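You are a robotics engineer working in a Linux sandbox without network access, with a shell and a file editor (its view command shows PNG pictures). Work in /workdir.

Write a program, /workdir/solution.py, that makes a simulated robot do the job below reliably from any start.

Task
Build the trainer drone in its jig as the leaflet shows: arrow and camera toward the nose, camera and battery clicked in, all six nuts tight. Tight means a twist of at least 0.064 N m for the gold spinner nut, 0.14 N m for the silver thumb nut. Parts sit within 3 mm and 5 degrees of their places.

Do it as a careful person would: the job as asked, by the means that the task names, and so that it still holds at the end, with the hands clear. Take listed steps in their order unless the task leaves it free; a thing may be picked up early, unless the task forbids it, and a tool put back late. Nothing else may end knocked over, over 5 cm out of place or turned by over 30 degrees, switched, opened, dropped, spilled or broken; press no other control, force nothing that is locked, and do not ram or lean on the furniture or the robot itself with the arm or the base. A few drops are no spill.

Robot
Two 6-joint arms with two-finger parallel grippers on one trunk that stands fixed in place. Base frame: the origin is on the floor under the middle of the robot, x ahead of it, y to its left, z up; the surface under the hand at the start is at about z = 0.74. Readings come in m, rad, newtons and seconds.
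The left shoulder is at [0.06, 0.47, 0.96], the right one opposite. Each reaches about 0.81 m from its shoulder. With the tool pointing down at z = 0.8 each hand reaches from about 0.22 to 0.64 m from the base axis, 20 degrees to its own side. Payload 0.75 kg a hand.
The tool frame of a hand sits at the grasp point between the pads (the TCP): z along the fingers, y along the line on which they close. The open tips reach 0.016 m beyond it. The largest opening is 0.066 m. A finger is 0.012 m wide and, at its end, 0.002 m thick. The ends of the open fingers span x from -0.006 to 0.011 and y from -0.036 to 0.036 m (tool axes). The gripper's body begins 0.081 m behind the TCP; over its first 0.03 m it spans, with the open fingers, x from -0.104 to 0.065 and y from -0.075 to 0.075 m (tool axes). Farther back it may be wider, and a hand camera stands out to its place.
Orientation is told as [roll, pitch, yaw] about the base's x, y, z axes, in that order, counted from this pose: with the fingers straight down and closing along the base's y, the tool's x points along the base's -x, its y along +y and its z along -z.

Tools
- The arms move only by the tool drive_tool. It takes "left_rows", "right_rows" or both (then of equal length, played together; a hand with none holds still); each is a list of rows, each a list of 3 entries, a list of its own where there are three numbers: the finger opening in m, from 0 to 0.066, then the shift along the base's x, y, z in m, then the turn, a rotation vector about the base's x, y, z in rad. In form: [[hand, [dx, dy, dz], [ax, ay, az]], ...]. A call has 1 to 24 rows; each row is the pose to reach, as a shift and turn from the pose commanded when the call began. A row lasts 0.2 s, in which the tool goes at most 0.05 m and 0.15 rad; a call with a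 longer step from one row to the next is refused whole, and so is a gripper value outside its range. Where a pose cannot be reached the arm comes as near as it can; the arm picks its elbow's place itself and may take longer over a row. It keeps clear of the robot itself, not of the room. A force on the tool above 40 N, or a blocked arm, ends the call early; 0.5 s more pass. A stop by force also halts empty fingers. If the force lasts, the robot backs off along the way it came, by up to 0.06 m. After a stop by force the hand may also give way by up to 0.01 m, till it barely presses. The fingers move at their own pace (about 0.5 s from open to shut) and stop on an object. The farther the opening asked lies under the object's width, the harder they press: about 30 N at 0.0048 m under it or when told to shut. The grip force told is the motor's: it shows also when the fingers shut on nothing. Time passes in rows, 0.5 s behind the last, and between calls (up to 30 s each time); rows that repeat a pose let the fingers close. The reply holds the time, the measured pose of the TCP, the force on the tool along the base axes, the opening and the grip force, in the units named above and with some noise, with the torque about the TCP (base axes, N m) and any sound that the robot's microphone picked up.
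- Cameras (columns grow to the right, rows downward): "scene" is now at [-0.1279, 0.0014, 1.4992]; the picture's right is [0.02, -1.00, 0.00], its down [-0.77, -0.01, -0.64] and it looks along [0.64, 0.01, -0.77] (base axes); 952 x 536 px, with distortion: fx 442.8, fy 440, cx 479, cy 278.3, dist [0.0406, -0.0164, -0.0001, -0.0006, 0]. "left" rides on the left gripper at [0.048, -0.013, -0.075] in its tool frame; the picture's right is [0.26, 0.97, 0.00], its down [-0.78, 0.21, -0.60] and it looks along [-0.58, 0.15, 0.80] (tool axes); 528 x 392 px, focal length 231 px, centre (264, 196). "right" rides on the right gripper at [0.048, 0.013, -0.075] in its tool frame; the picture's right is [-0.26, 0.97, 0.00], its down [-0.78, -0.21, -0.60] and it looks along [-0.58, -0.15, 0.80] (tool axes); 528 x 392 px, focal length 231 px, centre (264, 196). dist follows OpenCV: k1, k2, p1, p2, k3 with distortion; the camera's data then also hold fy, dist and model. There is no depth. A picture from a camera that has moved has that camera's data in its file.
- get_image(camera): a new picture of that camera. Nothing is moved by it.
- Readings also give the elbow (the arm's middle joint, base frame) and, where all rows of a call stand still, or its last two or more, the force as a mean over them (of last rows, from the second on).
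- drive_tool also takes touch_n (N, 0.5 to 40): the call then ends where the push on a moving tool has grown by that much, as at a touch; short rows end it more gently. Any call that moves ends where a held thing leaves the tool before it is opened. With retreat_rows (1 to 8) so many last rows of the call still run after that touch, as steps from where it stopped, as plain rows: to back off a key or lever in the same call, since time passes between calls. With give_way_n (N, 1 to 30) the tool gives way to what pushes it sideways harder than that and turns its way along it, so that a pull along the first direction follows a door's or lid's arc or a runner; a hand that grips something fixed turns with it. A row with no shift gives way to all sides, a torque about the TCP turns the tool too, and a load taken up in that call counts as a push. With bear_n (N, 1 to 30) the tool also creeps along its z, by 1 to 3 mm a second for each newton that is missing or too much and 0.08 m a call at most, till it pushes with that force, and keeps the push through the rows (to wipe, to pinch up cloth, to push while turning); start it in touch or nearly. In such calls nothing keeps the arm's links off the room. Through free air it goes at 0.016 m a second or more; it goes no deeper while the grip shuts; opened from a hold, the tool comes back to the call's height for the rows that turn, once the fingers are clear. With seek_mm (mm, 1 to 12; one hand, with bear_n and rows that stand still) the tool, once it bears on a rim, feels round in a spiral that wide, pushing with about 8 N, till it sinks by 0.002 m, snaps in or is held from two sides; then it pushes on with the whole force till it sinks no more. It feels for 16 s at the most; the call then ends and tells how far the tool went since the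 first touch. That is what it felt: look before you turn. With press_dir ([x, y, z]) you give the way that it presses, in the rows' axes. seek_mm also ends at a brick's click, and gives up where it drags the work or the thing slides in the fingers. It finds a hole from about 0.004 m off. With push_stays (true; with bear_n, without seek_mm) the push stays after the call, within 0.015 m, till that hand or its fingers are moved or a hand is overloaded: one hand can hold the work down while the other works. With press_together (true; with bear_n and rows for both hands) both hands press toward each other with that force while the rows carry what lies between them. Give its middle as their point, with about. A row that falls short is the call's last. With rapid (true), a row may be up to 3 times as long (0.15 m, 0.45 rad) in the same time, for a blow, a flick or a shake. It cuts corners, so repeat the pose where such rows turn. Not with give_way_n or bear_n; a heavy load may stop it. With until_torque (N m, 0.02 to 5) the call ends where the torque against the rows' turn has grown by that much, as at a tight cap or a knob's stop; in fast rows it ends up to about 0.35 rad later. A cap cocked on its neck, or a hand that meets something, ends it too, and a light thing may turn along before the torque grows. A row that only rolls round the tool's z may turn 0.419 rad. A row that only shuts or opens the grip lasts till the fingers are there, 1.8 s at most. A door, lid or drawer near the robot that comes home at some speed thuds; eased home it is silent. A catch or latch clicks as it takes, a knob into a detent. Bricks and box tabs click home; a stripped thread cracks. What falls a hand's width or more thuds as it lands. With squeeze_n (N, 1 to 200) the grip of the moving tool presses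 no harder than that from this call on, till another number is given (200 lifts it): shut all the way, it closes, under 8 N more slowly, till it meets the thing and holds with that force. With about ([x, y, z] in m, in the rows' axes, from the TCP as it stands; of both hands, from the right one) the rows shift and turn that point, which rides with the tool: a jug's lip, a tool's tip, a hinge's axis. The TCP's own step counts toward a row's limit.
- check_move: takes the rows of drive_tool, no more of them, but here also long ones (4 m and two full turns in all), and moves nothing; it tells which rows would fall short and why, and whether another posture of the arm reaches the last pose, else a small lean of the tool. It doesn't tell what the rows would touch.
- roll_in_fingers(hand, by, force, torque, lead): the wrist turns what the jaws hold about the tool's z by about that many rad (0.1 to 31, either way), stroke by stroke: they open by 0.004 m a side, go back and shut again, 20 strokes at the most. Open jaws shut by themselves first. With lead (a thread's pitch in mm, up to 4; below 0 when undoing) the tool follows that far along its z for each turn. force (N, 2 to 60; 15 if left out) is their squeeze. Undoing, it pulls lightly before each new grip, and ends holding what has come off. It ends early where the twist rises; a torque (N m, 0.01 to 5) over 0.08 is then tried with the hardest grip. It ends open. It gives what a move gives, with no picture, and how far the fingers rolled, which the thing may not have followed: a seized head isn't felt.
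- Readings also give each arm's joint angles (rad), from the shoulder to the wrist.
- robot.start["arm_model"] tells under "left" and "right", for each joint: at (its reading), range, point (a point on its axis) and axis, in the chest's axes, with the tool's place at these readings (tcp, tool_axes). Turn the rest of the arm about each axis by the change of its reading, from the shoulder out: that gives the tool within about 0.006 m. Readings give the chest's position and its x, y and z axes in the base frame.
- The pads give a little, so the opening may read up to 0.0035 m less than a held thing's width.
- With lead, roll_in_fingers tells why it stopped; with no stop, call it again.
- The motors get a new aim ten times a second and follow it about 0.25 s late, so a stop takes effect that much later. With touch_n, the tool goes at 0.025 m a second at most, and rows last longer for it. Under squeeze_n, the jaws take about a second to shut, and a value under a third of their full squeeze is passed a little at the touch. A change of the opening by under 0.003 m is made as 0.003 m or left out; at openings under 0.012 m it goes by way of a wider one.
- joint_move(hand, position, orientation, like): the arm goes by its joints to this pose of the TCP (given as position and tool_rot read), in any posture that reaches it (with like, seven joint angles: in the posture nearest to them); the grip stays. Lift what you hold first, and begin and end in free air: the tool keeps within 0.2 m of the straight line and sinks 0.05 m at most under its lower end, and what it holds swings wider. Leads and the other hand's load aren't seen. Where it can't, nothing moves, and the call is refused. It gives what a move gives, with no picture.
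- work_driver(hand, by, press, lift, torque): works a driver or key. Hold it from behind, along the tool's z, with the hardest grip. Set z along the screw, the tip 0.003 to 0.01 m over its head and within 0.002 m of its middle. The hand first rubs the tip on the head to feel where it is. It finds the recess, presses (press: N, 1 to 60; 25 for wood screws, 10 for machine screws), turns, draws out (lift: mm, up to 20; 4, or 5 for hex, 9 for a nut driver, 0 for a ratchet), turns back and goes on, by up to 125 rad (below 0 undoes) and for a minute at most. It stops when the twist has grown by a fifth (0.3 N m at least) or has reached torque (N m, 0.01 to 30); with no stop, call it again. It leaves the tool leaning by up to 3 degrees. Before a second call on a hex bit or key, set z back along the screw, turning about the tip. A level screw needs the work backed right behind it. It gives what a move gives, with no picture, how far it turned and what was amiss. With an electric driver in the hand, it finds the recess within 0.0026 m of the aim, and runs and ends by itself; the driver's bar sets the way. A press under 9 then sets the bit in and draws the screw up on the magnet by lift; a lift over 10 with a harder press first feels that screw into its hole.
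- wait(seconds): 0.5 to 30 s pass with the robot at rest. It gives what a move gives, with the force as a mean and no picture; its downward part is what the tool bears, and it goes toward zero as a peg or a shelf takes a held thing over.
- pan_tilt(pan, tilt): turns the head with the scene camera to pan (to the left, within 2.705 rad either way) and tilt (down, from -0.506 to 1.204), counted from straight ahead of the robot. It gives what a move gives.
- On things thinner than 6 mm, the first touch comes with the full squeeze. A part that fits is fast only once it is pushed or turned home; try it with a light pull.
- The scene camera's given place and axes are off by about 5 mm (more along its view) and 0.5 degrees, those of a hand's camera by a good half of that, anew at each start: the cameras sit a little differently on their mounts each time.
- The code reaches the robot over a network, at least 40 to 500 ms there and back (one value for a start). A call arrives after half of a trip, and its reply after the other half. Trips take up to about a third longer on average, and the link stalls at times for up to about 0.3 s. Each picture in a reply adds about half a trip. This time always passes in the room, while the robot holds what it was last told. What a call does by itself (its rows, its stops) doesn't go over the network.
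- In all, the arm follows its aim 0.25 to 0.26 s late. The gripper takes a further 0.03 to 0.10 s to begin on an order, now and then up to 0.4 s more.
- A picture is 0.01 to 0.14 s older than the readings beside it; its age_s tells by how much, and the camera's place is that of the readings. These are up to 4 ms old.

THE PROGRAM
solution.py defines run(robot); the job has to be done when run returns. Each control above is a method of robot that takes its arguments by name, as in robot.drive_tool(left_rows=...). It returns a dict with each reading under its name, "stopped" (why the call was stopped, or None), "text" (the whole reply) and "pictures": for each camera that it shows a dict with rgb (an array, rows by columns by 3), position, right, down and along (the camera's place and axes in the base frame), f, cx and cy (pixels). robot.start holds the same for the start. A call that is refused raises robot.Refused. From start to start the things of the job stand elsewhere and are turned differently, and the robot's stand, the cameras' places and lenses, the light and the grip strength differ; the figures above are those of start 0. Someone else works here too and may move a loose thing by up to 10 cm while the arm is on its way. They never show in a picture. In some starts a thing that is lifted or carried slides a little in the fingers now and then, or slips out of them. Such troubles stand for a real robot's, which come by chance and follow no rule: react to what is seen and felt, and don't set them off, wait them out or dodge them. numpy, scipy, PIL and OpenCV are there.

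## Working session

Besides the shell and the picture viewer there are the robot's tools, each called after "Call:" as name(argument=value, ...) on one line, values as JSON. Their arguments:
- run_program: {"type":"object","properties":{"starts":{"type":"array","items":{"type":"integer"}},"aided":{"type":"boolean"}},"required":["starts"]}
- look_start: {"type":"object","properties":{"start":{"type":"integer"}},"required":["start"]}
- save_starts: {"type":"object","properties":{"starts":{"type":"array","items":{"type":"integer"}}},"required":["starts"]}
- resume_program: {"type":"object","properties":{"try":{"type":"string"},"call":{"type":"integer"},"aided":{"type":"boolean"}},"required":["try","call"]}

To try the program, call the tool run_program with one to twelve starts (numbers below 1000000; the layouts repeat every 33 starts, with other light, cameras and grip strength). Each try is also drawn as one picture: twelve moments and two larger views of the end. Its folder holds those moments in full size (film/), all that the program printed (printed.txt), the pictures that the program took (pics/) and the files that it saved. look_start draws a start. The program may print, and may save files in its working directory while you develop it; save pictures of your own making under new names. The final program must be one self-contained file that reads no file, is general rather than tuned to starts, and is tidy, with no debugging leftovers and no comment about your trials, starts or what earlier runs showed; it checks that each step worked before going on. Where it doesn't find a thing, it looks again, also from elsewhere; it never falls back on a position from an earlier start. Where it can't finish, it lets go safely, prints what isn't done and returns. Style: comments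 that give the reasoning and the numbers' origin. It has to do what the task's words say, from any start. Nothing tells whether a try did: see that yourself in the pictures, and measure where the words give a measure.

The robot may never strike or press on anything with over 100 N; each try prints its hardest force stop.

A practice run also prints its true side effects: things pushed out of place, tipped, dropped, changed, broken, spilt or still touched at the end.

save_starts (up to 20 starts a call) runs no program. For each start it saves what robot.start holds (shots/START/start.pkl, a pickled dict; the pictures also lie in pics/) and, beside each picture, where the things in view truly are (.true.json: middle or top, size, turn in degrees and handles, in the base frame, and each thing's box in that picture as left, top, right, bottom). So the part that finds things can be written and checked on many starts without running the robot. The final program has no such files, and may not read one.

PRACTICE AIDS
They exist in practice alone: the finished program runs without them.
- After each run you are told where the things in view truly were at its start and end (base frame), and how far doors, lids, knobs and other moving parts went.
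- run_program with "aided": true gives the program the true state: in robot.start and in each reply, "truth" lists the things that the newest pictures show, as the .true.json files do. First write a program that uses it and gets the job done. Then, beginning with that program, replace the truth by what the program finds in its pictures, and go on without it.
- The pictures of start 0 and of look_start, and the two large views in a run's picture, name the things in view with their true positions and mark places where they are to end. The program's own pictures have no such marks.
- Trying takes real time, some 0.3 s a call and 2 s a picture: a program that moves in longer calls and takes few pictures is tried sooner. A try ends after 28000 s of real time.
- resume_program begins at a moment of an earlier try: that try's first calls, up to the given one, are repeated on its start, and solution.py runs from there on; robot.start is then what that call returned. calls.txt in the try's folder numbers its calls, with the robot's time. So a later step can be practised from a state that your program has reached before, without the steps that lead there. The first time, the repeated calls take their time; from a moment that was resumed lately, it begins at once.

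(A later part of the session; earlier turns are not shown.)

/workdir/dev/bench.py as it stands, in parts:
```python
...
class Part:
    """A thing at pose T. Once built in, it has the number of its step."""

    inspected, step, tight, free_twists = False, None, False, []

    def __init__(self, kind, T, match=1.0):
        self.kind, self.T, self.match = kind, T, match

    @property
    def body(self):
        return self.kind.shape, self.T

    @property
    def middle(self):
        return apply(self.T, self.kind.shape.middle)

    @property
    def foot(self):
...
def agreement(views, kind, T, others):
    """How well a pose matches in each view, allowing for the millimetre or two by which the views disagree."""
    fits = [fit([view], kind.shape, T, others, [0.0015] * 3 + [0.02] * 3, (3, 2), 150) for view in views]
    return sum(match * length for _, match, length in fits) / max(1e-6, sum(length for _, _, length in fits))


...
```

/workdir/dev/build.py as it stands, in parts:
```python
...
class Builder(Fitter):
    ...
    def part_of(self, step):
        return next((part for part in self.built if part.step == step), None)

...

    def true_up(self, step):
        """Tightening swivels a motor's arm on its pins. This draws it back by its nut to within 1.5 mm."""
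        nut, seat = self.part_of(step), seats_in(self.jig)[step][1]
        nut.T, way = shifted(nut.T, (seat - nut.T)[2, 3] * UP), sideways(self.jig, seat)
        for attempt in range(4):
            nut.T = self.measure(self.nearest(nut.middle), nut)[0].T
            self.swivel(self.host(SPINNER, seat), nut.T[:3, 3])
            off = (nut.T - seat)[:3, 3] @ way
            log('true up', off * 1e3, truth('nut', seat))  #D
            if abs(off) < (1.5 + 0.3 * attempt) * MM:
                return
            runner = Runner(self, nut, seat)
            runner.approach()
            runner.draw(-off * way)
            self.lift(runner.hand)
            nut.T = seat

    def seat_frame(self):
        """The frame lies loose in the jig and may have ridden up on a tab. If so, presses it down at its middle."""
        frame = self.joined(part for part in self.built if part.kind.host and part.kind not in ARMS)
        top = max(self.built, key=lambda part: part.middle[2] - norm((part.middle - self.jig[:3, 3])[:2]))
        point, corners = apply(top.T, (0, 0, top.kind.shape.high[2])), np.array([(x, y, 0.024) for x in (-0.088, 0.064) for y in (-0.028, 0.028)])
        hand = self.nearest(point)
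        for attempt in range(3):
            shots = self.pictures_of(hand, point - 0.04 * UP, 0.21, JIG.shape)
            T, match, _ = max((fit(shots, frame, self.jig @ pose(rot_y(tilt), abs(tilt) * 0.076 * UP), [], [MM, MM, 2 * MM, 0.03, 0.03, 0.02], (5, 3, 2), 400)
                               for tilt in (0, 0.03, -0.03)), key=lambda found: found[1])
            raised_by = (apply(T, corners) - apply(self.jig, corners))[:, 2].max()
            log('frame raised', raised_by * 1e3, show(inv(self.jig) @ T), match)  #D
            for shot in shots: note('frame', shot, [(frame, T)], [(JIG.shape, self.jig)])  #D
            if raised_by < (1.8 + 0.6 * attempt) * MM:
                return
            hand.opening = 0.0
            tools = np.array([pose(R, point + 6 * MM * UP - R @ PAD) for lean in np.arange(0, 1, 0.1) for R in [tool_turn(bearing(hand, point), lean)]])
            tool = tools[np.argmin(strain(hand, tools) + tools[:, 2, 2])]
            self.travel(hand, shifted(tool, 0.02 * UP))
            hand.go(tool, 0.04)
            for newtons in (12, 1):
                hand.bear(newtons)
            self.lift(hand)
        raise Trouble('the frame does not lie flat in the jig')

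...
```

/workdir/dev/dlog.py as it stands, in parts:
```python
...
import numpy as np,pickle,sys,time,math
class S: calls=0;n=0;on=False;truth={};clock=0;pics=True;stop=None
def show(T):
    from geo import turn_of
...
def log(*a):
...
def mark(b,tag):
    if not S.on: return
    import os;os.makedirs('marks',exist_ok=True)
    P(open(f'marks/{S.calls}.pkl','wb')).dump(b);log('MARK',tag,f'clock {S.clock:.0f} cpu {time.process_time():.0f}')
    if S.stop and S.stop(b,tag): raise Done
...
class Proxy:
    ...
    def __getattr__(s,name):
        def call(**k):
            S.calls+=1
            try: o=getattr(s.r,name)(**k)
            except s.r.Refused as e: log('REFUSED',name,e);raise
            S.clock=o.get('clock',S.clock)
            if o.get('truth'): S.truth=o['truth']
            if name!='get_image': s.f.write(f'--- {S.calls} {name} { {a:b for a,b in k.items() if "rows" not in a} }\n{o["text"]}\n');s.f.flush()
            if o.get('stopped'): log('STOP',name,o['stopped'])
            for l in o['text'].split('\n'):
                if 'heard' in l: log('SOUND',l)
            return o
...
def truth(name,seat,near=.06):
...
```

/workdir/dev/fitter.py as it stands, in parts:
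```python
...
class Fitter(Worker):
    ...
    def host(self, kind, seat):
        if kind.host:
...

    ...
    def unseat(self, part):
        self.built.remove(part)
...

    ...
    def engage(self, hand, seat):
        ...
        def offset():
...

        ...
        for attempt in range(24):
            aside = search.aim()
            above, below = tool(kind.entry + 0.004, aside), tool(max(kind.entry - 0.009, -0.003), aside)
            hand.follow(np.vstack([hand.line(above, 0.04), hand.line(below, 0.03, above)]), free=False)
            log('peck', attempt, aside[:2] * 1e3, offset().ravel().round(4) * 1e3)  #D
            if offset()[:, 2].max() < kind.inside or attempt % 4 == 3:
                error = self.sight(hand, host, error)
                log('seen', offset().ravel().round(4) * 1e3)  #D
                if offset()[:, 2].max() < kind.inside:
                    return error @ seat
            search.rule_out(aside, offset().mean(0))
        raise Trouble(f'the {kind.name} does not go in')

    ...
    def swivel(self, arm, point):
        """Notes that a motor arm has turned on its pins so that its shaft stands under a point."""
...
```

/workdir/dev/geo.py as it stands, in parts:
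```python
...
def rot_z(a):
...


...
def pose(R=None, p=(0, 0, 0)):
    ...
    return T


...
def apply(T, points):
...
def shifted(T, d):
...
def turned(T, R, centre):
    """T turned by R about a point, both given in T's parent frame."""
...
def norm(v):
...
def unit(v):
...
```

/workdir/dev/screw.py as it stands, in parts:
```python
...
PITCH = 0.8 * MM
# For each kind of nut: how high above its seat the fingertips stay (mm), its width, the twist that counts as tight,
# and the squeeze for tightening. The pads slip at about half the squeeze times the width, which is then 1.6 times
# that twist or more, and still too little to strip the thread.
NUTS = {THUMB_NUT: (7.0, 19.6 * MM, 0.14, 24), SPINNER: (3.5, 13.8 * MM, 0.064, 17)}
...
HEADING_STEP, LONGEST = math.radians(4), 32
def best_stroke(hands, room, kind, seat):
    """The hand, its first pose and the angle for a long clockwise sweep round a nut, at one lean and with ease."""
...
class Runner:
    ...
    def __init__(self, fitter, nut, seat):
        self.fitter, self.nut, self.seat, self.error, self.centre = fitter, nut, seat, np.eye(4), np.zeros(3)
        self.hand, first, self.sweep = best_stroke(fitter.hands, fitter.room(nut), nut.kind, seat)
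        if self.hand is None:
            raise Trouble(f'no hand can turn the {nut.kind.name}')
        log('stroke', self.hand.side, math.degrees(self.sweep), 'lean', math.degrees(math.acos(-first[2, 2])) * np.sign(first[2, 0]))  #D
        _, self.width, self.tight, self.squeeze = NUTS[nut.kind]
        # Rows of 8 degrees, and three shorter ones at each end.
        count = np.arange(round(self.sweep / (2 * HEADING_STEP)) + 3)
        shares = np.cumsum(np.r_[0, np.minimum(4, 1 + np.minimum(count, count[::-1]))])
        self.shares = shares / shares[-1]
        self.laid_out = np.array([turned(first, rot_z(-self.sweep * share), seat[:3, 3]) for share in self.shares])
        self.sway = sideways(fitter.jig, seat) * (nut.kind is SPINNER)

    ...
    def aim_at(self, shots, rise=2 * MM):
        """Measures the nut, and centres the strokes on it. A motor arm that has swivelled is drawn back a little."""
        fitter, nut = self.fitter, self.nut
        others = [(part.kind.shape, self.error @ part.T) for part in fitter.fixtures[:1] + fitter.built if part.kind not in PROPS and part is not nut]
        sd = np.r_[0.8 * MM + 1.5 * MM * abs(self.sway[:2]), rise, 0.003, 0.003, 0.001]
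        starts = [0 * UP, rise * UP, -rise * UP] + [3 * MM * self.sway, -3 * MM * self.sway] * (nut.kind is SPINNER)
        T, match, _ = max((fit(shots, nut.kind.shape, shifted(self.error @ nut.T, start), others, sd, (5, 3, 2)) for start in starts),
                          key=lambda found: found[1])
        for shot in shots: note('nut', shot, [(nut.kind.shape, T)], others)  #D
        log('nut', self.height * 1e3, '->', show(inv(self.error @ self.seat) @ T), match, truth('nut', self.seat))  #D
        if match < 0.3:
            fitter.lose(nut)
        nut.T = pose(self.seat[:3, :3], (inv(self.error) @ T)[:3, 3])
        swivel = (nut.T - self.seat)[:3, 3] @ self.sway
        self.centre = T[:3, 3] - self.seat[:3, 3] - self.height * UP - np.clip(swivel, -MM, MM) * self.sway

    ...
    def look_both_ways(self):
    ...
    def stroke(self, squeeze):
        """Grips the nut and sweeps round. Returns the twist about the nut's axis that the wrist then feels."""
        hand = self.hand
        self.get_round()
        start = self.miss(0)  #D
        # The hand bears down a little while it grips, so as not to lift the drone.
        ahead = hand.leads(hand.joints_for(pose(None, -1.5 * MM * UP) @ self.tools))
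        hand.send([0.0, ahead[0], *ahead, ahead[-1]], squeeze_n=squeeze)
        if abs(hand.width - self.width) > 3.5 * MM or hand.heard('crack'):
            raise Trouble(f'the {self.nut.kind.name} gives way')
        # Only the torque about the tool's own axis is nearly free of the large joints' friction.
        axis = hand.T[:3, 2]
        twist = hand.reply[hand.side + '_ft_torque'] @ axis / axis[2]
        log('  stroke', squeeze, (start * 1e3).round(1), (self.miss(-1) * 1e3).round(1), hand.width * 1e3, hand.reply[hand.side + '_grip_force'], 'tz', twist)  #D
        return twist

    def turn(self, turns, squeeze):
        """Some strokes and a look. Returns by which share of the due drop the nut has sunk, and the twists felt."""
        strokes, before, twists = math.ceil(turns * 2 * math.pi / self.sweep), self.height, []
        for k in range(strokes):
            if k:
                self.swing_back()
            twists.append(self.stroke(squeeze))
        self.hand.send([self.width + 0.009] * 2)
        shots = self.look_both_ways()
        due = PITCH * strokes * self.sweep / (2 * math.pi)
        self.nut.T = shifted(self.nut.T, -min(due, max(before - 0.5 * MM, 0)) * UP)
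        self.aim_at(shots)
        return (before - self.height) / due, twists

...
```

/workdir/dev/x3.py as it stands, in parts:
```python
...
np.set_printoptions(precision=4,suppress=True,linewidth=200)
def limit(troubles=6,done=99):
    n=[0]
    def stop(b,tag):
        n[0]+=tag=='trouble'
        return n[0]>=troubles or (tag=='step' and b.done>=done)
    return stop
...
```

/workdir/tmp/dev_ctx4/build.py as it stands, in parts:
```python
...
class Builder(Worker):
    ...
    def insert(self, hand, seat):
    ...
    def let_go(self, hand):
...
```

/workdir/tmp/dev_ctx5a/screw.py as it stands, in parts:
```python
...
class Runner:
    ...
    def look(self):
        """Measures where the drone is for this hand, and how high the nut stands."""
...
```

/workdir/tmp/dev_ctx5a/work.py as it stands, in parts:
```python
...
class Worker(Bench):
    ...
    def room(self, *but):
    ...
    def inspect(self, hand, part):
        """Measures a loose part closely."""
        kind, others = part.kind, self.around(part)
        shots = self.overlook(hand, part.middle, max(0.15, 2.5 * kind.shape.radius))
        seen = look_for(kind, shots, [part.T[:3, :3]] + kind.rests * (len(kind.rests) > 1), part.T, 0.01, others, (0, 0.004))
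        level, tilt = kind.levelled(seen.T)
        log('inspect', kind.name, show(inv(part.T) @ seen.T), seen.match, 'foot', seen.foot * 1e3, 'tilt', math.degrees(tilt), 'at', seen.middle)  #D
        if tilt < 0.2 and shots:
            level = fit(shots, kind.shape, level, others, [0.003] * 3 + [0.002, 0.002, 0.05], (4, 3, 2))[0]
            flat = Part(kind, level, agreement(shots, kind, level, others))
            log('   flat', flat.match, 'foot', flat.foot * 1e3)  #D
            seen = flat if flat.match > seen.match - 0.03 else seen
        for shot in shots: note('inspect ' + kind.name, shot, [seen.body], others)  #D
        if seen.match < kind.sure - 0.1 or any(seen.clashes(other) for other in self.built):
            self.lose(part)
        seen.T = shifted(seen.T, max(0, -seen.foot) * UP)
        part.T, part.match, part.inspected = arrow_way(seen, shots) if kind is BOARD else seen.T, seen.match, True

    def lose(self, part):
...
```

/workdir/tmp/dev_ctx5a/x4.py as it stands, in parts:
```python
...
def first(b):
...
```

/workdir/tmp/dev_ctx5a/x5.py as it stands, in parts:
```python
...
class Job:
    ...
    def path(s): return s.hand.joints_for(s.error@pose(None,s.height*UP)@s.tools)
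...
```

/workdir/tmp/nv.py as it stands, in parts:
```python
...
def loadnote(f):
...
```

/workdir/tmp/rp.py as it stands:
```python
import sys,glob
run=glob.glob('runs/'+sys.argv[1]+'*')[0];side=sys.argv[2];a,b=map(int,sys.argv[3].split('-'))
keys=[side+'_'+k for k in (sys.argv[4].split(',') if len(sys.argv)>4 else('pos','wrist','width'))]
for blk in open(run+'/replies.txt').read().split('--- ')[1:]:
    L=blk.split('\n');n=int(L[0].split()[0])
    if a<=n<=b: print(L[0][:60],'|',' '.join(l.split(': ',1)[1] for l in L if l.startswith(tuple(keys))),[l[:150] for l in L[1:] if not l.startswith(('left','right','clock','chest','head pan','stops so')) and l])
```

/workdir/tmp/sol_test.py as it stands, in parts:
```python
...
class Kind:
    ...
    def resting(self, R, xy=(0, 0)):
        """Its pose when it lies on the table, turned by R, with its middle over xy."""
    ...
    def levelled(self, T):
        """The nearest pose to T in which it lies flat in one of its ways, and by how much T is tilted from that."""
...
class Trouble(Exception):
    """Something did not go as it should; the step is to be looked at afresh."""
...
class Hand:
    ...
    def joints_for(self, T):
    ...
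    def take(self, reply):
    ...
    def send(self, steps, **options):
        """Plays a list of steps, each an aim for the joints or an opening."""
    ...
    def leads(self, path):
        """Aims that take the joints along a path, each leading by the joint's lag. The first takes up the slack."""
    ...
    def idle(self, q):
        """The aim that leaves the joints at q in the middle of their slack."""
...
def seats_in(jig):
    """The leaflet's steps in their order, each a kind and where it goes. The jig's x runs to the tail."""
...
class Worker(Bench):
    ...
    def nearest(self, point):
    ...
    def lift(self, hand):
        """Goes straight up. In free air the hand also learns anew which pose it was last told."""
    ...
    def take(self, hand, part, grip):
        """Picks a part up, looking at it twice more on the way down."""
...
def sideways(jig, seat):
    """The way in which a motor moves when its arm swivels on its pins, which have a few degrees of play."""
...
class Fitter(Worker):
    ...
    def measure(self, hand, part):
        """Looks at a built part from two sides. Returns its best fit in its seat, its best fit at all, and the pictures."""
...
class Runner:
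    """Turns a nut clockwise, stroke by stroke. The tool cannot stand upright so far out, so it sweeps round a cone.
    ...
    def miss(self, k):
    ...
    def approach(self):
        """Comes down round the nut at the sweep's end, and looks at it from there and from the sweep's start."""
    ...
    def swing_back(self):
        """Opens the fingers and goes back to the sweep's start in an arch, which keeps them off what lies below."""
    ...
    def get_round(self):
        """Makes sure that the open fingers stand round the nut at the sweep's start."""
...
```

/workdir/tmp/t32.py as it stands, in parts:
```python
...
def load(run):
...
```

```bash
cd /workdir/dev; cat > x9.py <<'E'
from build import *
def stroke(r,squeeze,style):
    hand=r.hand;r.get_round();start=r.miss(0)
    ahead=hand.leads(hand.joints_for(pose(None,-1.5*MM*UP)@r.tools))
    rows={'old':[0.0,ahead[0],*ahead,ahead[-1]],'move':[0.0,ahead[0],*ahead[:-3],ahead[-1]],'cut':[0.0,ahead[0],*ahead[:len(ahead)//2]]}[style]
    def tw():
        a=hand.reading[:3,2];return hand.reply[hand.side+'_ft_torque']@a/a[2]
    try:
        hand.send(rows,squeeze_n=squeeze);t=[tw()]
        hand.take(hand.robot.wait(seconds=1));t.append(tw())
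        if style=='cut':
            hand.send(ahead[len(ahead)//2:-3]+[ahead[-1]]);t.append(tw())
        log('  S',style,squeeze,(start*1e3).round(1),(r.miss(-1)*1e3).round(1),hand.width*1e3,hand.reply[hand.side+'_grip_force'],np.array(t))
        r.swing_back();log('     back',tw())
    except Stopped as e:
        r.fitter.let_go(hand);r.fitter.lift(hand);r.approach()
def draw(r,shift):
    hand=r.hand
    r.centre=r.centre+np.clip((r.nut.T-r.seat)[:3,3]@r.sway,-MM,MM)*r.sway
    r.get_round();hand.send([0.0]*3,squeeze_n=17)
    start,way=hand.T,unit(shift)
    for reach in np.arange(norm(shift),0.03,0.004):
        hand.go(shifted(start,reach*way),0.03,free=False)
        moved=(apply(hand.T,PAD)-apply(start,PAD));log('  draw',reach*1e3,moved*1e3,moved@way*1e3)
        if moved@way>norm(shift)+0.5*MM: break
    hand.send([hand.idle(hand.q)]*2);log('  eased',(apply(hand.T,PAD)-apply(start,PAD))*1e3)
    r.fitter.let_go(hand)
def go(b):
    S=seats_in(b.jig);both=b.hands
    def runner(step,hands):
        b.hands=hands;r=Runner(b,b.part_of(step),S[step][1]);b.hands=both;r.approach();return r
    def off(step):
        nut,seat=b.part_of(step),S[step][1];T=b.measure(b.nearest(nut.middle),nut)[0].T;o=(T-seat)[:3,3]@sideways(b.jig,seat);log('OFF',o*1e3);nut.T=T;return o
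    off(18)
    r=runner(18,both[:1])
    for sq,st in [(17,'old')]*2+[(17,'move')]*2+[(17,'cut')]*2+[(200,'move')]*3: stroke(r,sq,st)
    b.lift(r.hand);o=off(18)
    for k in range(2):
        r=runner(18,both[k:k+1]);draw(r,-o*r.sway);b.lift(r.hand);o=off(18)
        if abs(o)<1.2*MM: break
    r=runner(17,both)
    for sq,st in [(17,'move')]*2+[(17,'cut')]+[(24,'move')]*2+[(200,'move')]*4: stroke(r,sq,st)
    b.lift(r.hand);o=off(17)
    if abs(o)>1.5*MM:
        r=runner(17,both);draw(r,-o*r.sway);b.lift(r.hand);off(17)
E
cd ..; cat > solution.py <<'E'
import sys;sys.path.insert(0,'/workdir/dev')
import x3,x9
def run(robot): x3.run(robot,'038_start0/marks/1511.pkl',then=x9.go)
E
python -c "import solution"
```

```text
(no output)
```

Call:
resume_program(try="038_start0", call=1511, aided=true)

```text
start 0: the program ran to its end; ended at 4350 s after 86 calls; force stops 2, the hardest at 40 N; side effects: tq spinner rear right is still touched; picture: runs/039_start0/film.png
truly, at the start (base frame, m): bottom plate middle [0.665, -0.165, 0.767], turned -176.0 degrees; red motor arm middle [0.364, -0.246, 0.76], turned -1.0 degrees; red motor arm middle [0.363, -0.144, 0.76], turned 82.0 degrees; grey motor arm middle [0.422, -0.346, 0.76], turned 76.0 degrees; grey motor arm middle [0.367, -0.516, 0.76], turned 72.0 degrees; clamp plate middle [0.533, -0.26, 0.765], turned -58.0 degrees; autopilot board middle [0.345, -0.029, 0.748], turned -146.0 degrees; battery plate middle [0.642, -0.459, 0.751], turned -84.0 degrees; white propeller middle [0.454, 0.327, 0.764], turned 0.0 degrees; blue propeller middle [0.586, 0.329, 0.764], turned 0.0 degrees; white propeller middle [0.454, 0.191, 0.764], turned 0.0 degrees; blue propeller middle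 [0.573, 0.205, 0.75], turned 6.0 degrees; yellow camera middle [0.354, 0.054, 0.751], turned 157.0 degrees; silver thumb nut middle [0.408, 0.092, 0.746], turned 147.0 degrees; silver thumb nut middle [0.523, 0.429, 0.746], turned -35.0 degrees; trainer battery middle [0.323, -0.381, 0.756], turned 45.0 degrees
truly, at the end (base frame, m): bottom plate middle [0.493, -0.05, 0.792], turned -90.0 degrees; red motor arm middle [0.453, -0.103, 0.788], turned -135.0 degrees; red motor arm middle [0.452, 0.002, 0.789], turned 135.0 degrees; grey motor arm middle [0.558, 0.002, 0.789], turned 44.0 degrees; grey motor arm middle [0.558, -0.103, 0.788], turned -45.0 degrees; clamp plate middle [0.505, -0.05, 0.788], turned -89.0 degrees; autopilot board middle [0.504, -0.05, 0.784], turned -90.0 degrees; battery plate middle [0.504, -0.051, 0.809], turned -89.0 degrees; white propeller middle [0.41, 0.05, 0.798], turned 119.0 degrees; blue propeller middle [0.432, -0.145, 0.796], turned -30.0 degrees; white propeller middle [0.585, -0.151, 0.796], turned -116.0 degrees; blue propeller middle [0.589, 0.05, 0.797], turned 105.0 degrees; yellow camera middle [0.426, -0.051, 0.782], turned -89.0 degrees; silver thumb nut middle [0.557, -0.05, 0.813], turned -129.0 degrees; silver thumb nut middle [0.453, -0.051, 0.813], turned -8.0 degrees; trainer battery middle [0.504, -0.051, 0.823], turned -90.0 degrees
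```

```bash
cd /workdir; grep -v "frame \[\|host \[\|in hand\|settle\|refit\|grasp miss" runs/039_start0/out.txt | cut -c1-190 | head -130
```

```text
1518 PLACED spinner nut [2.4 3.5 -0.1 | -0.0 -0.0 -0.0] 0.45 free [2.4 3.0 -1.6 | -1.2 0.5 1.3] 0.53
1518 OFF -4.18
1518 stroke left 72.00 lean 0.00
1520 nut -0.14 -> [1.8 1.9 -0.5 | -0.0 0.0 -0.0] 0.60 
1524 nut -0.53 -> [2.3 3.0 -2.4 | -0.0 -0.0 -0.0] 0.48 
1524   again [-0.39   0.266 -3.833]
1530   S old 17 [ 0.1 -0.5  0.3] [-0.6  0.7 -1. ] 13.20 17.70 [0.183 0.14 ]
1531      back -0.02
1533   S old 17 [ 0.2 -0.4 -0.9] [-0.4  0.9 -1.6] 12.90 18.20 [0.161 0.178]
1534      back -0.01
1536   S move 17 [-0.4  0.  -1.8] [-0.9  0.9 -2.5] 13.20 16.90 [0.14  0.136]
1537      back -0.08
1539   S move 17 [ 0.7 -0.7  1.2] [-3.3  0.3 -0.7] 12.90 17.60 [0.156 0.168]
1540      back -0.03
1543   S cut 17 [-0.2  0.5 -0.3] [-0.6  1.8 -1. ] 13.20 17.30 [0.153 0.101 0.143]
1544      back -0.04
1547   S cut 17 [0.4 0.4 0.3] [-2.6  0.5 -0.8] 12.90 17.10 [0.145 0.14  0.182]
1548      back 0.02
1550   S move 200 [-0.2  0.3 -0.8] [-2.6  1.4 -0.5] 12.60 30.00 [0.232 0.268]
1551      back -0.01
1551   again [-0.748  1.169 -2.106]
1555   S move 200 [0.2 0.4 0.5] [-5.6  0.3  0.5] 10.60 29.50 [0.125 0.071]
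1556      back 0.02
1558   S move 200 [-0.7  0.5 -0.9] [-5.4  0.2 -0.8] 10.60 30.30 [0.123 0.064]
1559      back -0.03
1564 PLACED spinner nut [1.5 0.3 -0.0 | 0.0 0.0 0.1] 0.36 free [2.0 1.4 2.6 | -0.4 -2.3 0.1] 0.50
1564 OFF -4.98
1564 stroke left 72.00 lean 0.00
1566 nut -2.44 -> [3.9 2.8 -2.3 | 0.0 -0.0 0.1] 0.45 
1570 nut -2.32 -> [4.8 3.5 -1.5 | 0.0 0.1 -0.0] 0.46 
1572   draw 4.98 [-0.357 -0.41   0.367] 0.54
1573   draw 8.98 [-1.232 -0.825  0.581] 1.46
1574   draw 12.98 [-1.521 -1.272  0.115] 1.98
1575   draw 16.98 [-2.092 -1.815  0.067] 2.76
1576   draw 20.98 [-3.693 -3.918  0.433] 5.38
1577   draw 24.98 [-4.639 -4.886 -0.21 ] 6.73
1578   eased [-4.513 -5.062  0.711]
1584 PLACED spinner nut [-4.1 -1.6 -0.0 | -0.0 -0.0 -0.0] 0.44 free [-3.7 -1.9 -0.4 | -1.1 -2.7 0.3] 0.45
1584 OFF -1.88
1584 stroke right 112.00 lean -32.00
1589 nut -1.53 -> [2.4 0.2 -0.9 | -0.0 0.0 -0.0] 0.64 
1593 nut -0.92 -> [0.4 0.0 0.8 | 0.0 -0.0 -0.0] 0.64 
1595   draw 1.88 [-0.09  -0.165  0.113] 0.18
1596   draw 5.88 [-1.572 -1.126  1.529] 1.91
1597 STOP drive_tool stopped in row 5 (right hand): the force on the tool passed its limit at 40 N (the readings are from after the stop); the commanded pose is now the measured one
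Traceback (most recent call last):
  File "/workdir/dev/x3.py", line 27, in run
    then(b) if then else b.build(getattr(b,'done',0))
    ~~~~^^^
  File "/workdir/dev/x9.py", line 39, in go
    r=runner(18,both[k:k+1]);draw(r,-o*r.sway);b.lift(r.hand);o=off(18)
                             ~~~~^^^^^^^^^^^^^
  File "/workdir/dev/x9.py", line 23, in draw
    hand.go(shifted(start,reach*way),0.03,free=False)
    ~~~~~~~^^^^^^^^^^^^^^^^^^^^^^^^^^^^^^^^^^^^^^^^^^
  File "/workdir/dev/hand.py", line 152, in go
    self.follow(self.line(goal, speed), free)
    ~~~~~~~~~~~^^^^^^^^^^^^^^^^^^^^^^^^^^^^^^
  File "/workdir/dev/hand.py", line 139, in follow
    self.send([*aims, aims[-1], aims[-1]])
    ~~~~~~~~~^^^^^^^^^^^^^^^^^^^^^^^^^^^^^
  File "/workdir/dev/hand.py", line 98, in send
    raise Stopped(f'the {self.side} hand was stopped: {self.reply["stopped"]}')
hand.Stopped: the right hand was stopped: stopped in row 5 (right hand): the force on the tool passed its limit at 40 N (the readings are from after the stop); the commanded pose is now the 

1597 END rss 131 cpu 6.41 clock 4349.90 wall 125.72
```

```bash
cd /workdir; python tmp/rp.py 039 left 1530-1579 pos,wrist,ft| cut -c1-150 | grep -v wait | tail -24; python tmp/rp.py 038 left 1391-1430 pos,wrist,ft| grep squee | cut -c1-150; python tmp/nv.py 039_start0 2 1.5 1564 1584 
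```

```text
1548 drive_tool {} | [0.4166, 0.0355, 0.8236] [-5.5, 6.2, 3.8] [0.11, 0.21, 0.01] []
1549 drive_tool {'squeeze_n': 200} | [0.4122, 0.0383, 0.8235] [-2.6, 0.1, -4.2] [-0.26, -0.25, 0.25] []
1551 drive_tool {} | [0.416, 0.0363, 0.8223] [4.9, -6.7, 3.5] [0.3, 0.32, -0.03] []
1552 drive_tool {} | [0.4168, 0.0364, 0.8304] [0.8, -2.0, -8.9] [-0.29, -0.32, 0.04] []
1553 drive_tool {} | [0.4168, 0.0356, 0.8249] [-4.6, 6.4, 4.6] [0.27, 0.32, -0.02] []
1554 drive_tool {'squeeze_n': 200} | [0.4095, 0.0371, 0.8249] [8.0, -12.1, 2.4] [0.27, 0.06, 0.11] []
1556 drive_tool {} | [0.416, 0.0356, 0.8235] [4.0, -6.3, 2.6] [0.29, 0.33, 0.0] []
1557 drive_tool {'squeeze_n': 200} | [0.4099, 0.0371, 0.8235] [3.7, -7.5, -1.7] [-0.22, -0.19, 0.14] []
1559 drive_tool {} | [0.4165, 0.0356, 0.8231] [3.9, -5.0, 3.9] [0.3, 0.36, -0.06] []
1560 drive_tool {} | [0.4168, 0.0362, 0.8729] [3.1, -3.5, -7.0] [-0.3, -0.25, -0.02] []
1561 drive_tool {} | [0.4313, 0.0062, 0.885] [-13.8, 17.3, 0.1] [0.41, 0.18, -0.09] []
1563 drive_tool {} | [0.4632, 0.0466, 0.8819] [10.2, -9.8, -3.9] [0.13, 0.01, 0.01] []
1565 drive_tool {} | [0.4136, 0.0378, 0.8466] [0.6, -0.2, 4.2] [0.1, 0.19, 0.0] []
1567 drive_tool {} | [0.4196, 0.0383, 0.8238] [2.5, -3.4, 5.0] [0.31, 0.35, 0.04] []
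1569 drive_tool {} | [0.4213, 0.0377, 0.8214] [-15.7, 18.6, 1.0] [-0.34, -0.24, 0.01] []
1571 drive_tool {'squeeze_n': 17} | [0.4206, 0.0373, 0.8211] [-15.6, 17.8, 1.0] [-0.34, -0.3, 0.02] []
1572 drive_tool {} | [0.4202, 0.0368, 0.8214] [-9.4, 14.0, 2.1] [-0.34, -0.15, -0.06] []
1573 drive_tool {} | [0.4193, 0.0364, 0.8216] [21.6, -17.9, -2.4] [0.35, 0.29, -0.04] []
1574 drive_tool {} | [0.419, 0.0359, 0.8211] [-18.1, 29.1, 3.8] [-0.2, -0.23, -0.02] []
1575 drive_tool {} | [0.4184, 0.0353, 0.821] [-16.2, 29.7, 2.8] [-0.26, -0.17, -0.03] []
1576 drive_tool {} | [0.4167, 0.0332, 0.8213] [-6.3, 19.3, -0.9] [-0.14, -0.02, -0.02] []
1577 drive_tool {} | [0.4157, 0.0322, 0.8206] [-12.3, 28.7, 3.8] [0.05, 0.08, -0.05] []
1578 drive_tool {} | [0.4158, 0.032, 0.8215] [-5.2, 7.3, -3.1] [-0.23, 0.01, -0.01] []
1579 drive_tool {} | [0.4162, 0.0322, 0.8217] [0.1, 0.9, -2.3] [-0.03, 0.03, 0.0] []
1391 drive_tool {'squeeze_n': 17} | [0.4157, 0.0377, 0.8214] [-11.7, 14.9, 2.3] [-0.22, -0.07, 0.09] []
1393 drive_tool {'squeeze_n': 17} | [0.416, 0.0376, 0.8212] [-14.2, 17.8, 2.3] [-0.19, -0.03, 0.08] []
1399 drive_tool {'squeeze_n': 17} | [0.4163, 0.0376, 0.8224] [-18.5, 22.3, 1.4] [-0.33, -0.2, 0.08] []
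1401 drive_tool {'squeeze_n': 17} | [0.4158, 0.0379, 0.8211] [-18.7, 22.8, 1.8] [-0.34, -0.2, 0.09] []
1408 drive_tool {'squeeze_n': 19} | [0.417, 0.0381, 0.8226] [-18.1, 21.6, 0.7] [-0.23, -0.09, 0.15] []
1410 drive_tool {'squeeze_n': 19} | [0.4167, 0.0383, 0.8235] [-17.2, 20.1, 0.8] [-0.28, -0.14, 0.12] []
1412 drive_tool {'squeeze_n': 19} | [0.4167, 0.0385, 0.8213] [-18.8, 22.3, 0.0] [-0.17, -0.32, 0.04] []
1414 drive_tool {'squeeze_n': 19} | [0.4166, 0.0384, 0.8231] [-14.7, 17.9, 2.9] [-0.19, -0.06, 0.06] []
1419 drive_tool {'squeeze_n': 21} | [0.4172, 0.0386, 0.8233] [-11.0, 16.2, 2.3] [-0.19, -0.06, 0.1] []
1421 drive_tool {'squeeze_n': 21} | [0.418, 0.0386, 0.8217] [-17.9, 21.1, -0.4] [-0.37, -0.25, 0.15] []
1427 drive_tool {'squeeze_n': 21} | [0.417, 0.0388, 0.8221] [-6.9, 9.2, 6.2] [-0.03, 0.1, 0.04] []
1429 drive_tool {'squeeze_n': 21} | [0.4172, 0.0389, 0.8202] [-16.4, 18.2, 2.6] [-0.21, -0.05, 0.07] []
4
```

```bash
cd /workdir; python tmp/nv.py 038_start0 6 200 1105-1119 1139-1148; awk '$1>=1105 && $1<=1119' runs/038_start0/out.txt | cut -c1-150
```

```text
13
1105 inspect spinner nut [-1.3 -9.1 7.3 | -21.3 126.2 94.7] 0.53 foot -5.58 tilt 16.29 at [0.297 0.241 0.746]
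1105 move spinner nut left 1.02 False [350.0 -20.0 740.0 | 0.0 0.0 90.0] hold [0.  0.  6.5] lean 5.79
1108 refit [0.9 -0.7 -0.3 | -0.0 0.0 -0.0] 0.45 79.50 0.46 0.53
1110 refit [0.6 -0.8 -1.2 | 0.0 0.0 -0.0] 0.40 195.00 0.37 0.53
1110   settle [-0.012 -0.821  1.691]
1111   settle [ 0.258 -1.001  0.493]
1112 grasp miss [0.4 0.1 -0.1 | -0.1 0.1 0.0]
1113 closed 12.90 of 13.80 [-0.0 0.3 0.2 | -0.2 0.0 0.1]
1115 in hand [-0.0 -0.1 0.1 | -0.0 0.0 0.0] 0.41 12.90
1115    slid [0.8 -0.1 0.3 | 0.2 -9.0 0.6] 0.51
1115    slid [-4.0 0.3 4.4 | -7.4 43.6 1.7] 0.56
1115 MARK held clock 2936 cpu 16
1118 in hand [0.0 -0.2 0.0 | -0.0 -0.2 0.0] 0.56 12.90
1119 set down [-3.4 -0.4 3.0 | -0.2 0.9 0.1]
```

View /workdir/tmp/m.png

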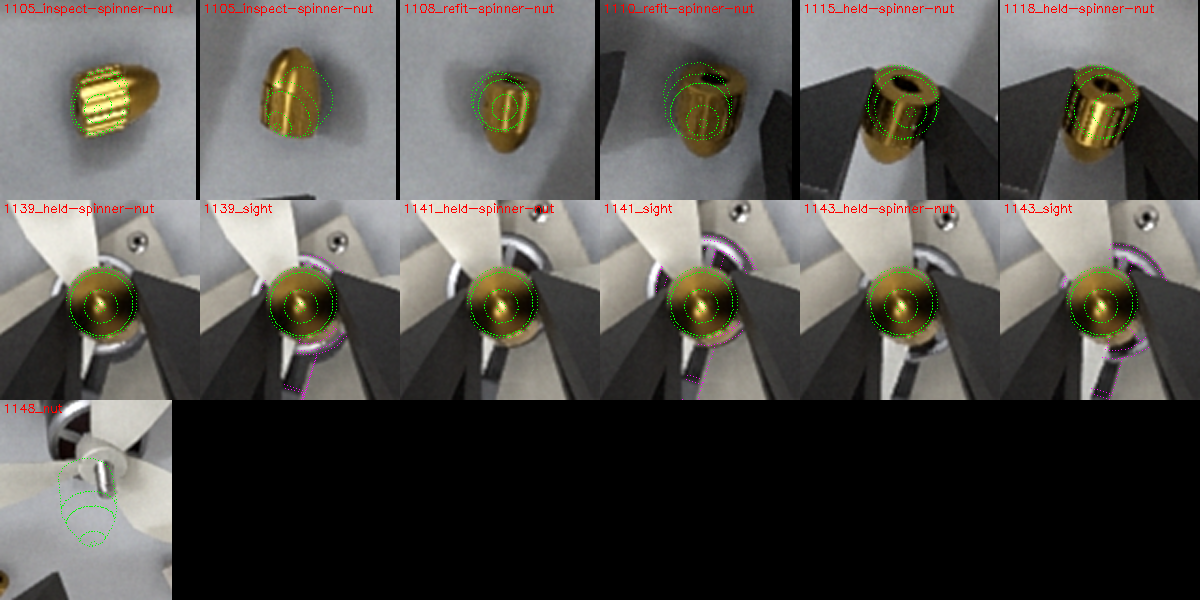

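```bash
cd /workdir/dev; python - <<'E'
import re
def sub(f,a,b):
    s=open(f).read();assert s.count(a)==1,(f,a,s.count(a));open(f,'w').write(s.replace(a,b))
sub('work.py',"""        level, tilt = kind.levelled(seen.T)
        log('inspect'""","""        if not kind.fold and shots:
            # A nut shows so few edges, and so many glints, that it is also tried in every way that it can lie.
            starts = (kind.resting(rot_z(yaw) @ R, seen.middle[:2]) for R in kind.rests + kind.falls for yaw in np.arange(0, 6.2, 0.52))
            T = max((fit(shots, kind.shape, T, others, [0.005, 0.005, 0.001, 0.002, 0.002, 0.2], (10, 5, 3), 80) for T in starts),
                    key=lambda found: found[1])[0]
            seen = max(seen, Part(kind, T, agreement(shots, kind, T, others)), key=lambda part: part.match)
        level, tilt = kind.levelled(seen.T)
        log('inspect'""")
sub('fitter.py',"""                if offset()[:, 2].max() < kind.inside:
                    return error @ seat""","""                # A nut also gets that low by sliding off the side of its stud.
                if offset()[:, 2].max() < kind.inside and (kind.fold or norm(offset()[0, :2]) < (1.7 + 0.1 * attempt) * MM):
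                    return error @ seat""")
s=open('screw.py').read()
a=s.index("        self.hand, first, self.sweep = best_stroke");b=s.index("    @property\n    def tools")
s=s[:a]+'''        self.hand, self.first, sweep = best_stroke(fitter.hands, fitter.room(nut), nut.kind, seat)
        if self.hand is None:
            raise Trouble(f'no hand can turn the {nut.kind.name}')
        log('stroke', self.hand.side, math.degrees(sweep), 'lean', math.degrees(math.acos(-self.first[2, 2])) * np.sign(self.first[2, 0]))  #D
        _, self.width, self.tight, self.squeeze = NUTS[nut.kind]
        self.sway = sideways(fitter.jig, seat) * (nut.kind is SPINNER)
        self.lay_out(sweep)

    def lay_out(self, sweep):
        """Divides a sweep into rows of 8 degrees, with three shorter ones at each end."""
        count = np.arange(round(sweep / (2 * HEADING_STEP)) + 3)
        shares = np.cumsum(np.r_[0, np.minimum(4, 1 + np.minimum(count, count[::-1]))])
        self.sweep, self.shares = sweep, shares / shares[-1]
        self.laid_out = np.array([turned(self.first, rot_z(-sweep * share), self.seat[:3, 3]) for share in self.shares])

'''+s[b:]
s=s.replace("        if match < 0.3:\n            fitter.lose(nut)","        if match < 0.2:\n            fitter.lose(nut)")
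s=s.replace("axis = hand.T[:3, 2]\n        twist","axis = hand.reading[:3, 2]\n        twist")
a=s.index("    def turn(self")
s=s[:a]+'''    def load(self, twists):
        """By how much some twists exceed those felt while the nut ran free, which are the wrist's own friction."""
        return np.mean(twists) - np.mean(self.nut.free_twists + [0.06])

    def turn(self, turns, squeeze):
        """Some strokes and a look. Returns by which share of the due drop the nut has sunk, and the twists felt."""
        before, twists = self.height, [self.stroke(squeeze)]
        while len(twists) * self.sweep < turns * 2 * math.pi and (len(twists) < 2 or self.load(min(twists[-2:])) < self.tight):
            self.swing_back()
            twists.append(self.stroke(squeeze))
        self.hand.send([self.width + 0.009] * 2)
        shots = self.look_both_ways()
        due = PITCH * len(twists) * self.sweep / (2 * math.pi)
        self.nut.T = shifted(self.nut.T, -min(due, max(before - 0.5 * MM, 0)) * UP)
        self.aim_at(shots)
        return (before - self.height) / due, twists

    def run_down(self, lowest):
        """Turns the nut down to a height with a light grip, looking after every two turns at the most."""
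        stalls = 0
        while self.height > lowest + 0.3 * MM:
            sunk, twists = self.turn(min(2, (self.height - lowest) / PITCH), 10 + 3 * stalls)
            self.nut.free_twists = self.nut.free_twists + twists * int(sunk > 0.6 and self.height > 0.8 * MM)
            stalls += sunk < 0.4
            if stalls and self.height < 2.8 * MM:
                return
            if stalls > 2:
                if self.height > THREAD[self.nut.kind] - MM:
                    self.fitter.unseat(self.nut)
                raise Trouble(f'the {self.nut.kind.name} does not run down')

    def clinch(self):
        """Two strokes with a harder grip, too short for the pads to roll off a nut that stands still."""
        sweep, twists = self.sweep, []
        self.lay_out(min(sweep, 12 * HEADING_STEP))
        for _ in range(2):
            twists.append(self.stroke(self.squeeze + 6))
            self.swing_back()
        self.lay_out(sweep)
        return twists

    def tighten(self):
        """Turns on until the nut is seen or felt to stand still, then clinches it and measures the twist.

        The wrist's torque is a rough gauge, so it also does if the nut stands still through three such rounds.
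        """
        stalls = 0
        for _ in range(8):
            sunk, twists = self.turn(1.05, self.squeeze)
            stalls = stalls + 1 if sunk < 0.4 else 0
            log('  tighten', sunk, self.load(twists[-2:]))  #D
            if stalls or self.load(twists[-2:]) > self.tight:
                twist = self.load(self.clinch())
                log('  CLINCH', twist)  #D
                if twist > 1.2 * self.tight or stalls > 2:
                    return
        raise Trouble(f'the {self.nut.kind.name} does not get tight')

    def draw(self, shift):
        """Grips the nut and draws it aside.

        That takes some 6 N, for which the soft arm has to aim up to 25 mm farther, and about 2 mm spring back.
        """
        hand, way = self.hand, unit(shift)
        self.centre = self.centre + np.clip((self.nut.T - self.seat)[:3, 3] @ self.sway, -MM, MM) * self.sway
        self.get_round()
        hand.send([0.0] * 3, squeeze_n=self.squeeze)
        start = hand.T
        for reach in np.arange(0.008, 0.03, 0.003):
            hand.go(shifted(start, reach * (way - 0.15 * UP)), 0.03, free=False)
            log('  draw', reach * 1e3, (hand.T - start)[:3, 3] * 1e3)  #D
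            if (hand.T - start)[:3, 3] @ way > norm(shift) + MM:
                break
        hand.send([hand.idle(hand.q)] * 2)
        self.fitter.let_go(hand)
'''
open('screw.py','w').write(s)
sub('screw.py',"""# and the squeeze for tightening. The pads slip at about half the squeeze times the width, which is then 1.6 times
# that twist or more, and still too little to strip the thread.""","""# and the squeeze for tightening. The pads slip at about half the squeeze times the width, which is then 1.6 times
# that twist; even the hardest grip is too weak to strip the thread.""")
s=open('build.py').read()
a=s.index("    def true_up");b=s.index("    def seat_frame")
s=s[:a]+'''    def true_up(self, step):
        """Tightening may swivel a motor's arm on its pins. This draws it back by its nut, if need be.

        The motor is twice as far from the pins as the arm's middle, so a little more than 3 mm there is let pass in the end.
        """
        nut, seat = self.part_of(step), seats_in(self.jig)[step][1]
        nut.T, way = seat, sideways(self.jig, seat)
        while nut.draws < 3:
            nut.T = self.measure(self.nearest(nut.middle), nut)[0].T
            self.swivel(self.host(SPINNER, seat), nut.T[:3, 3])
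            off = (nut.T - seat)[:3, 3] @ way
            log('true up', off * 1e3, truth('nut', seat))  #D
            if abs(off) < (2.4 + 0.4 * nut.draws) * MM:
                return
            nut.draws += 1
            runner = Runner(self, nut, seat)
            runner.approach()
            runner.draw(-off * way)
            self.lift(runner.hand)
            nut.T = seat

'''+s[b:]
open('build.py','w').write(s)
sub('bench.py',"inspected, step, tight, free_twists = False, None, False, []","inspected, step, tight, free_twists, draws = False, None, False, [], 0")
E
cd ..; cat > tmp/t40.py <<'E'
import sys;sys.path.insert(0,'/workdir/tmp')
from nv import *
from build import *
import time
V=[loadnote(f) for f in sorted(glob.glob('/workdir/runs/038_start0/notes/1105*'))]
shots=[v[0] for v in V];T0=V[0][1][0][1];kind=SPINNER;others=[]
for v in shots:
    if 'image' not in v.__dict__ and not hasattr(type(v),'image'): print('no image')
seen=Part(kind,T0,agreement(shots,kind,T0,others));print(seen.match);t=time.time()
starts = (kind.resting(rot_z(yaw) @ R, seen.middle[:2]) for R in kind.rests + kind.falls for yaw in np.arange(0, 6.2, 0.52))
F=[fit(shots, kind.shape, T, others, [0.005, 0.005, 0.001, 0.002, 0.002, 0.2], (10, 5, 3), 80) for T in starts]
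print(np.round([f[1] for f in F],2),time.time()-t)
T=max(F,key=lambda f:f[1])[0];print(show(T),agreement(shots,kind,T,others))
E
python tmp/t40.py
```

```text
0.5330313630690581
[0.39 0.47 0.45 0.31 0.4  0.41 0.66 0.65 0.3  0.28 0.31 0.35 0.47 0.45 0.45 0.47 0.48 0.48 0.45 0.48 0.45 0.47 0.47 0.47] 0.6423301696777344
[297.5 236.0 746.0 | 14.6 -119.9 -119.9] 0.6802025346266397
```

```bash
cd /workdir; python - <<'E'
s=open('dev/x3.py').read()
s=s.replace("def limit(troubles=6,done=99):\n    n=[0]","def limit(troubles=6,done=99,wall=1e9):\n    n=[0];t0=time.time()")
s=s.replace("return n[0]>=troubles or","return n[0]>=troubles or time.time()-t0>wall*60 or")
open('dev/x3.py','w').write(s)
s=open('dev/dlog.py').read()
s=s.replace("if o.get('truth'): S.truth=o['truth']","if o.get('truth'):\n                S.truth=o['truth']\n                with open('truth.txt','a') as f: f.write(f'{S.calls} '+'; '.join(f\"{t['name']} {t.get('centre')} z{t.get('foot_top_z')} y{t.get('yaw')} t{t.get('tilt')}\" for t in S.truth)+'\\n')")
s=s.replace("cpu {time.process_time():.0f}')","cpu {time.process_time():.0f} wall {time.time()-S.t0:.0f} step {getattr(b,\"done\",-1)}')").replace("class S: calls=0;","class S: t0=time.time();calls=0;")
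open('dev/dlog.py','w').write(s)
E
cat > solution.py <<'E'
import sys;sys.path.insert(0,'/workdir/dev')
import x3
def run(robot): x3.run(robot,stop=x3.limit(10,99,80))
E
python -c "import solution"; cp -r dev tmp/dev_ctx6a; df -h /workdir | tail -1; du -sh runs
```

```text
/dev/vda        252G  3.6G   78G   5% /
2.0G	runs
```

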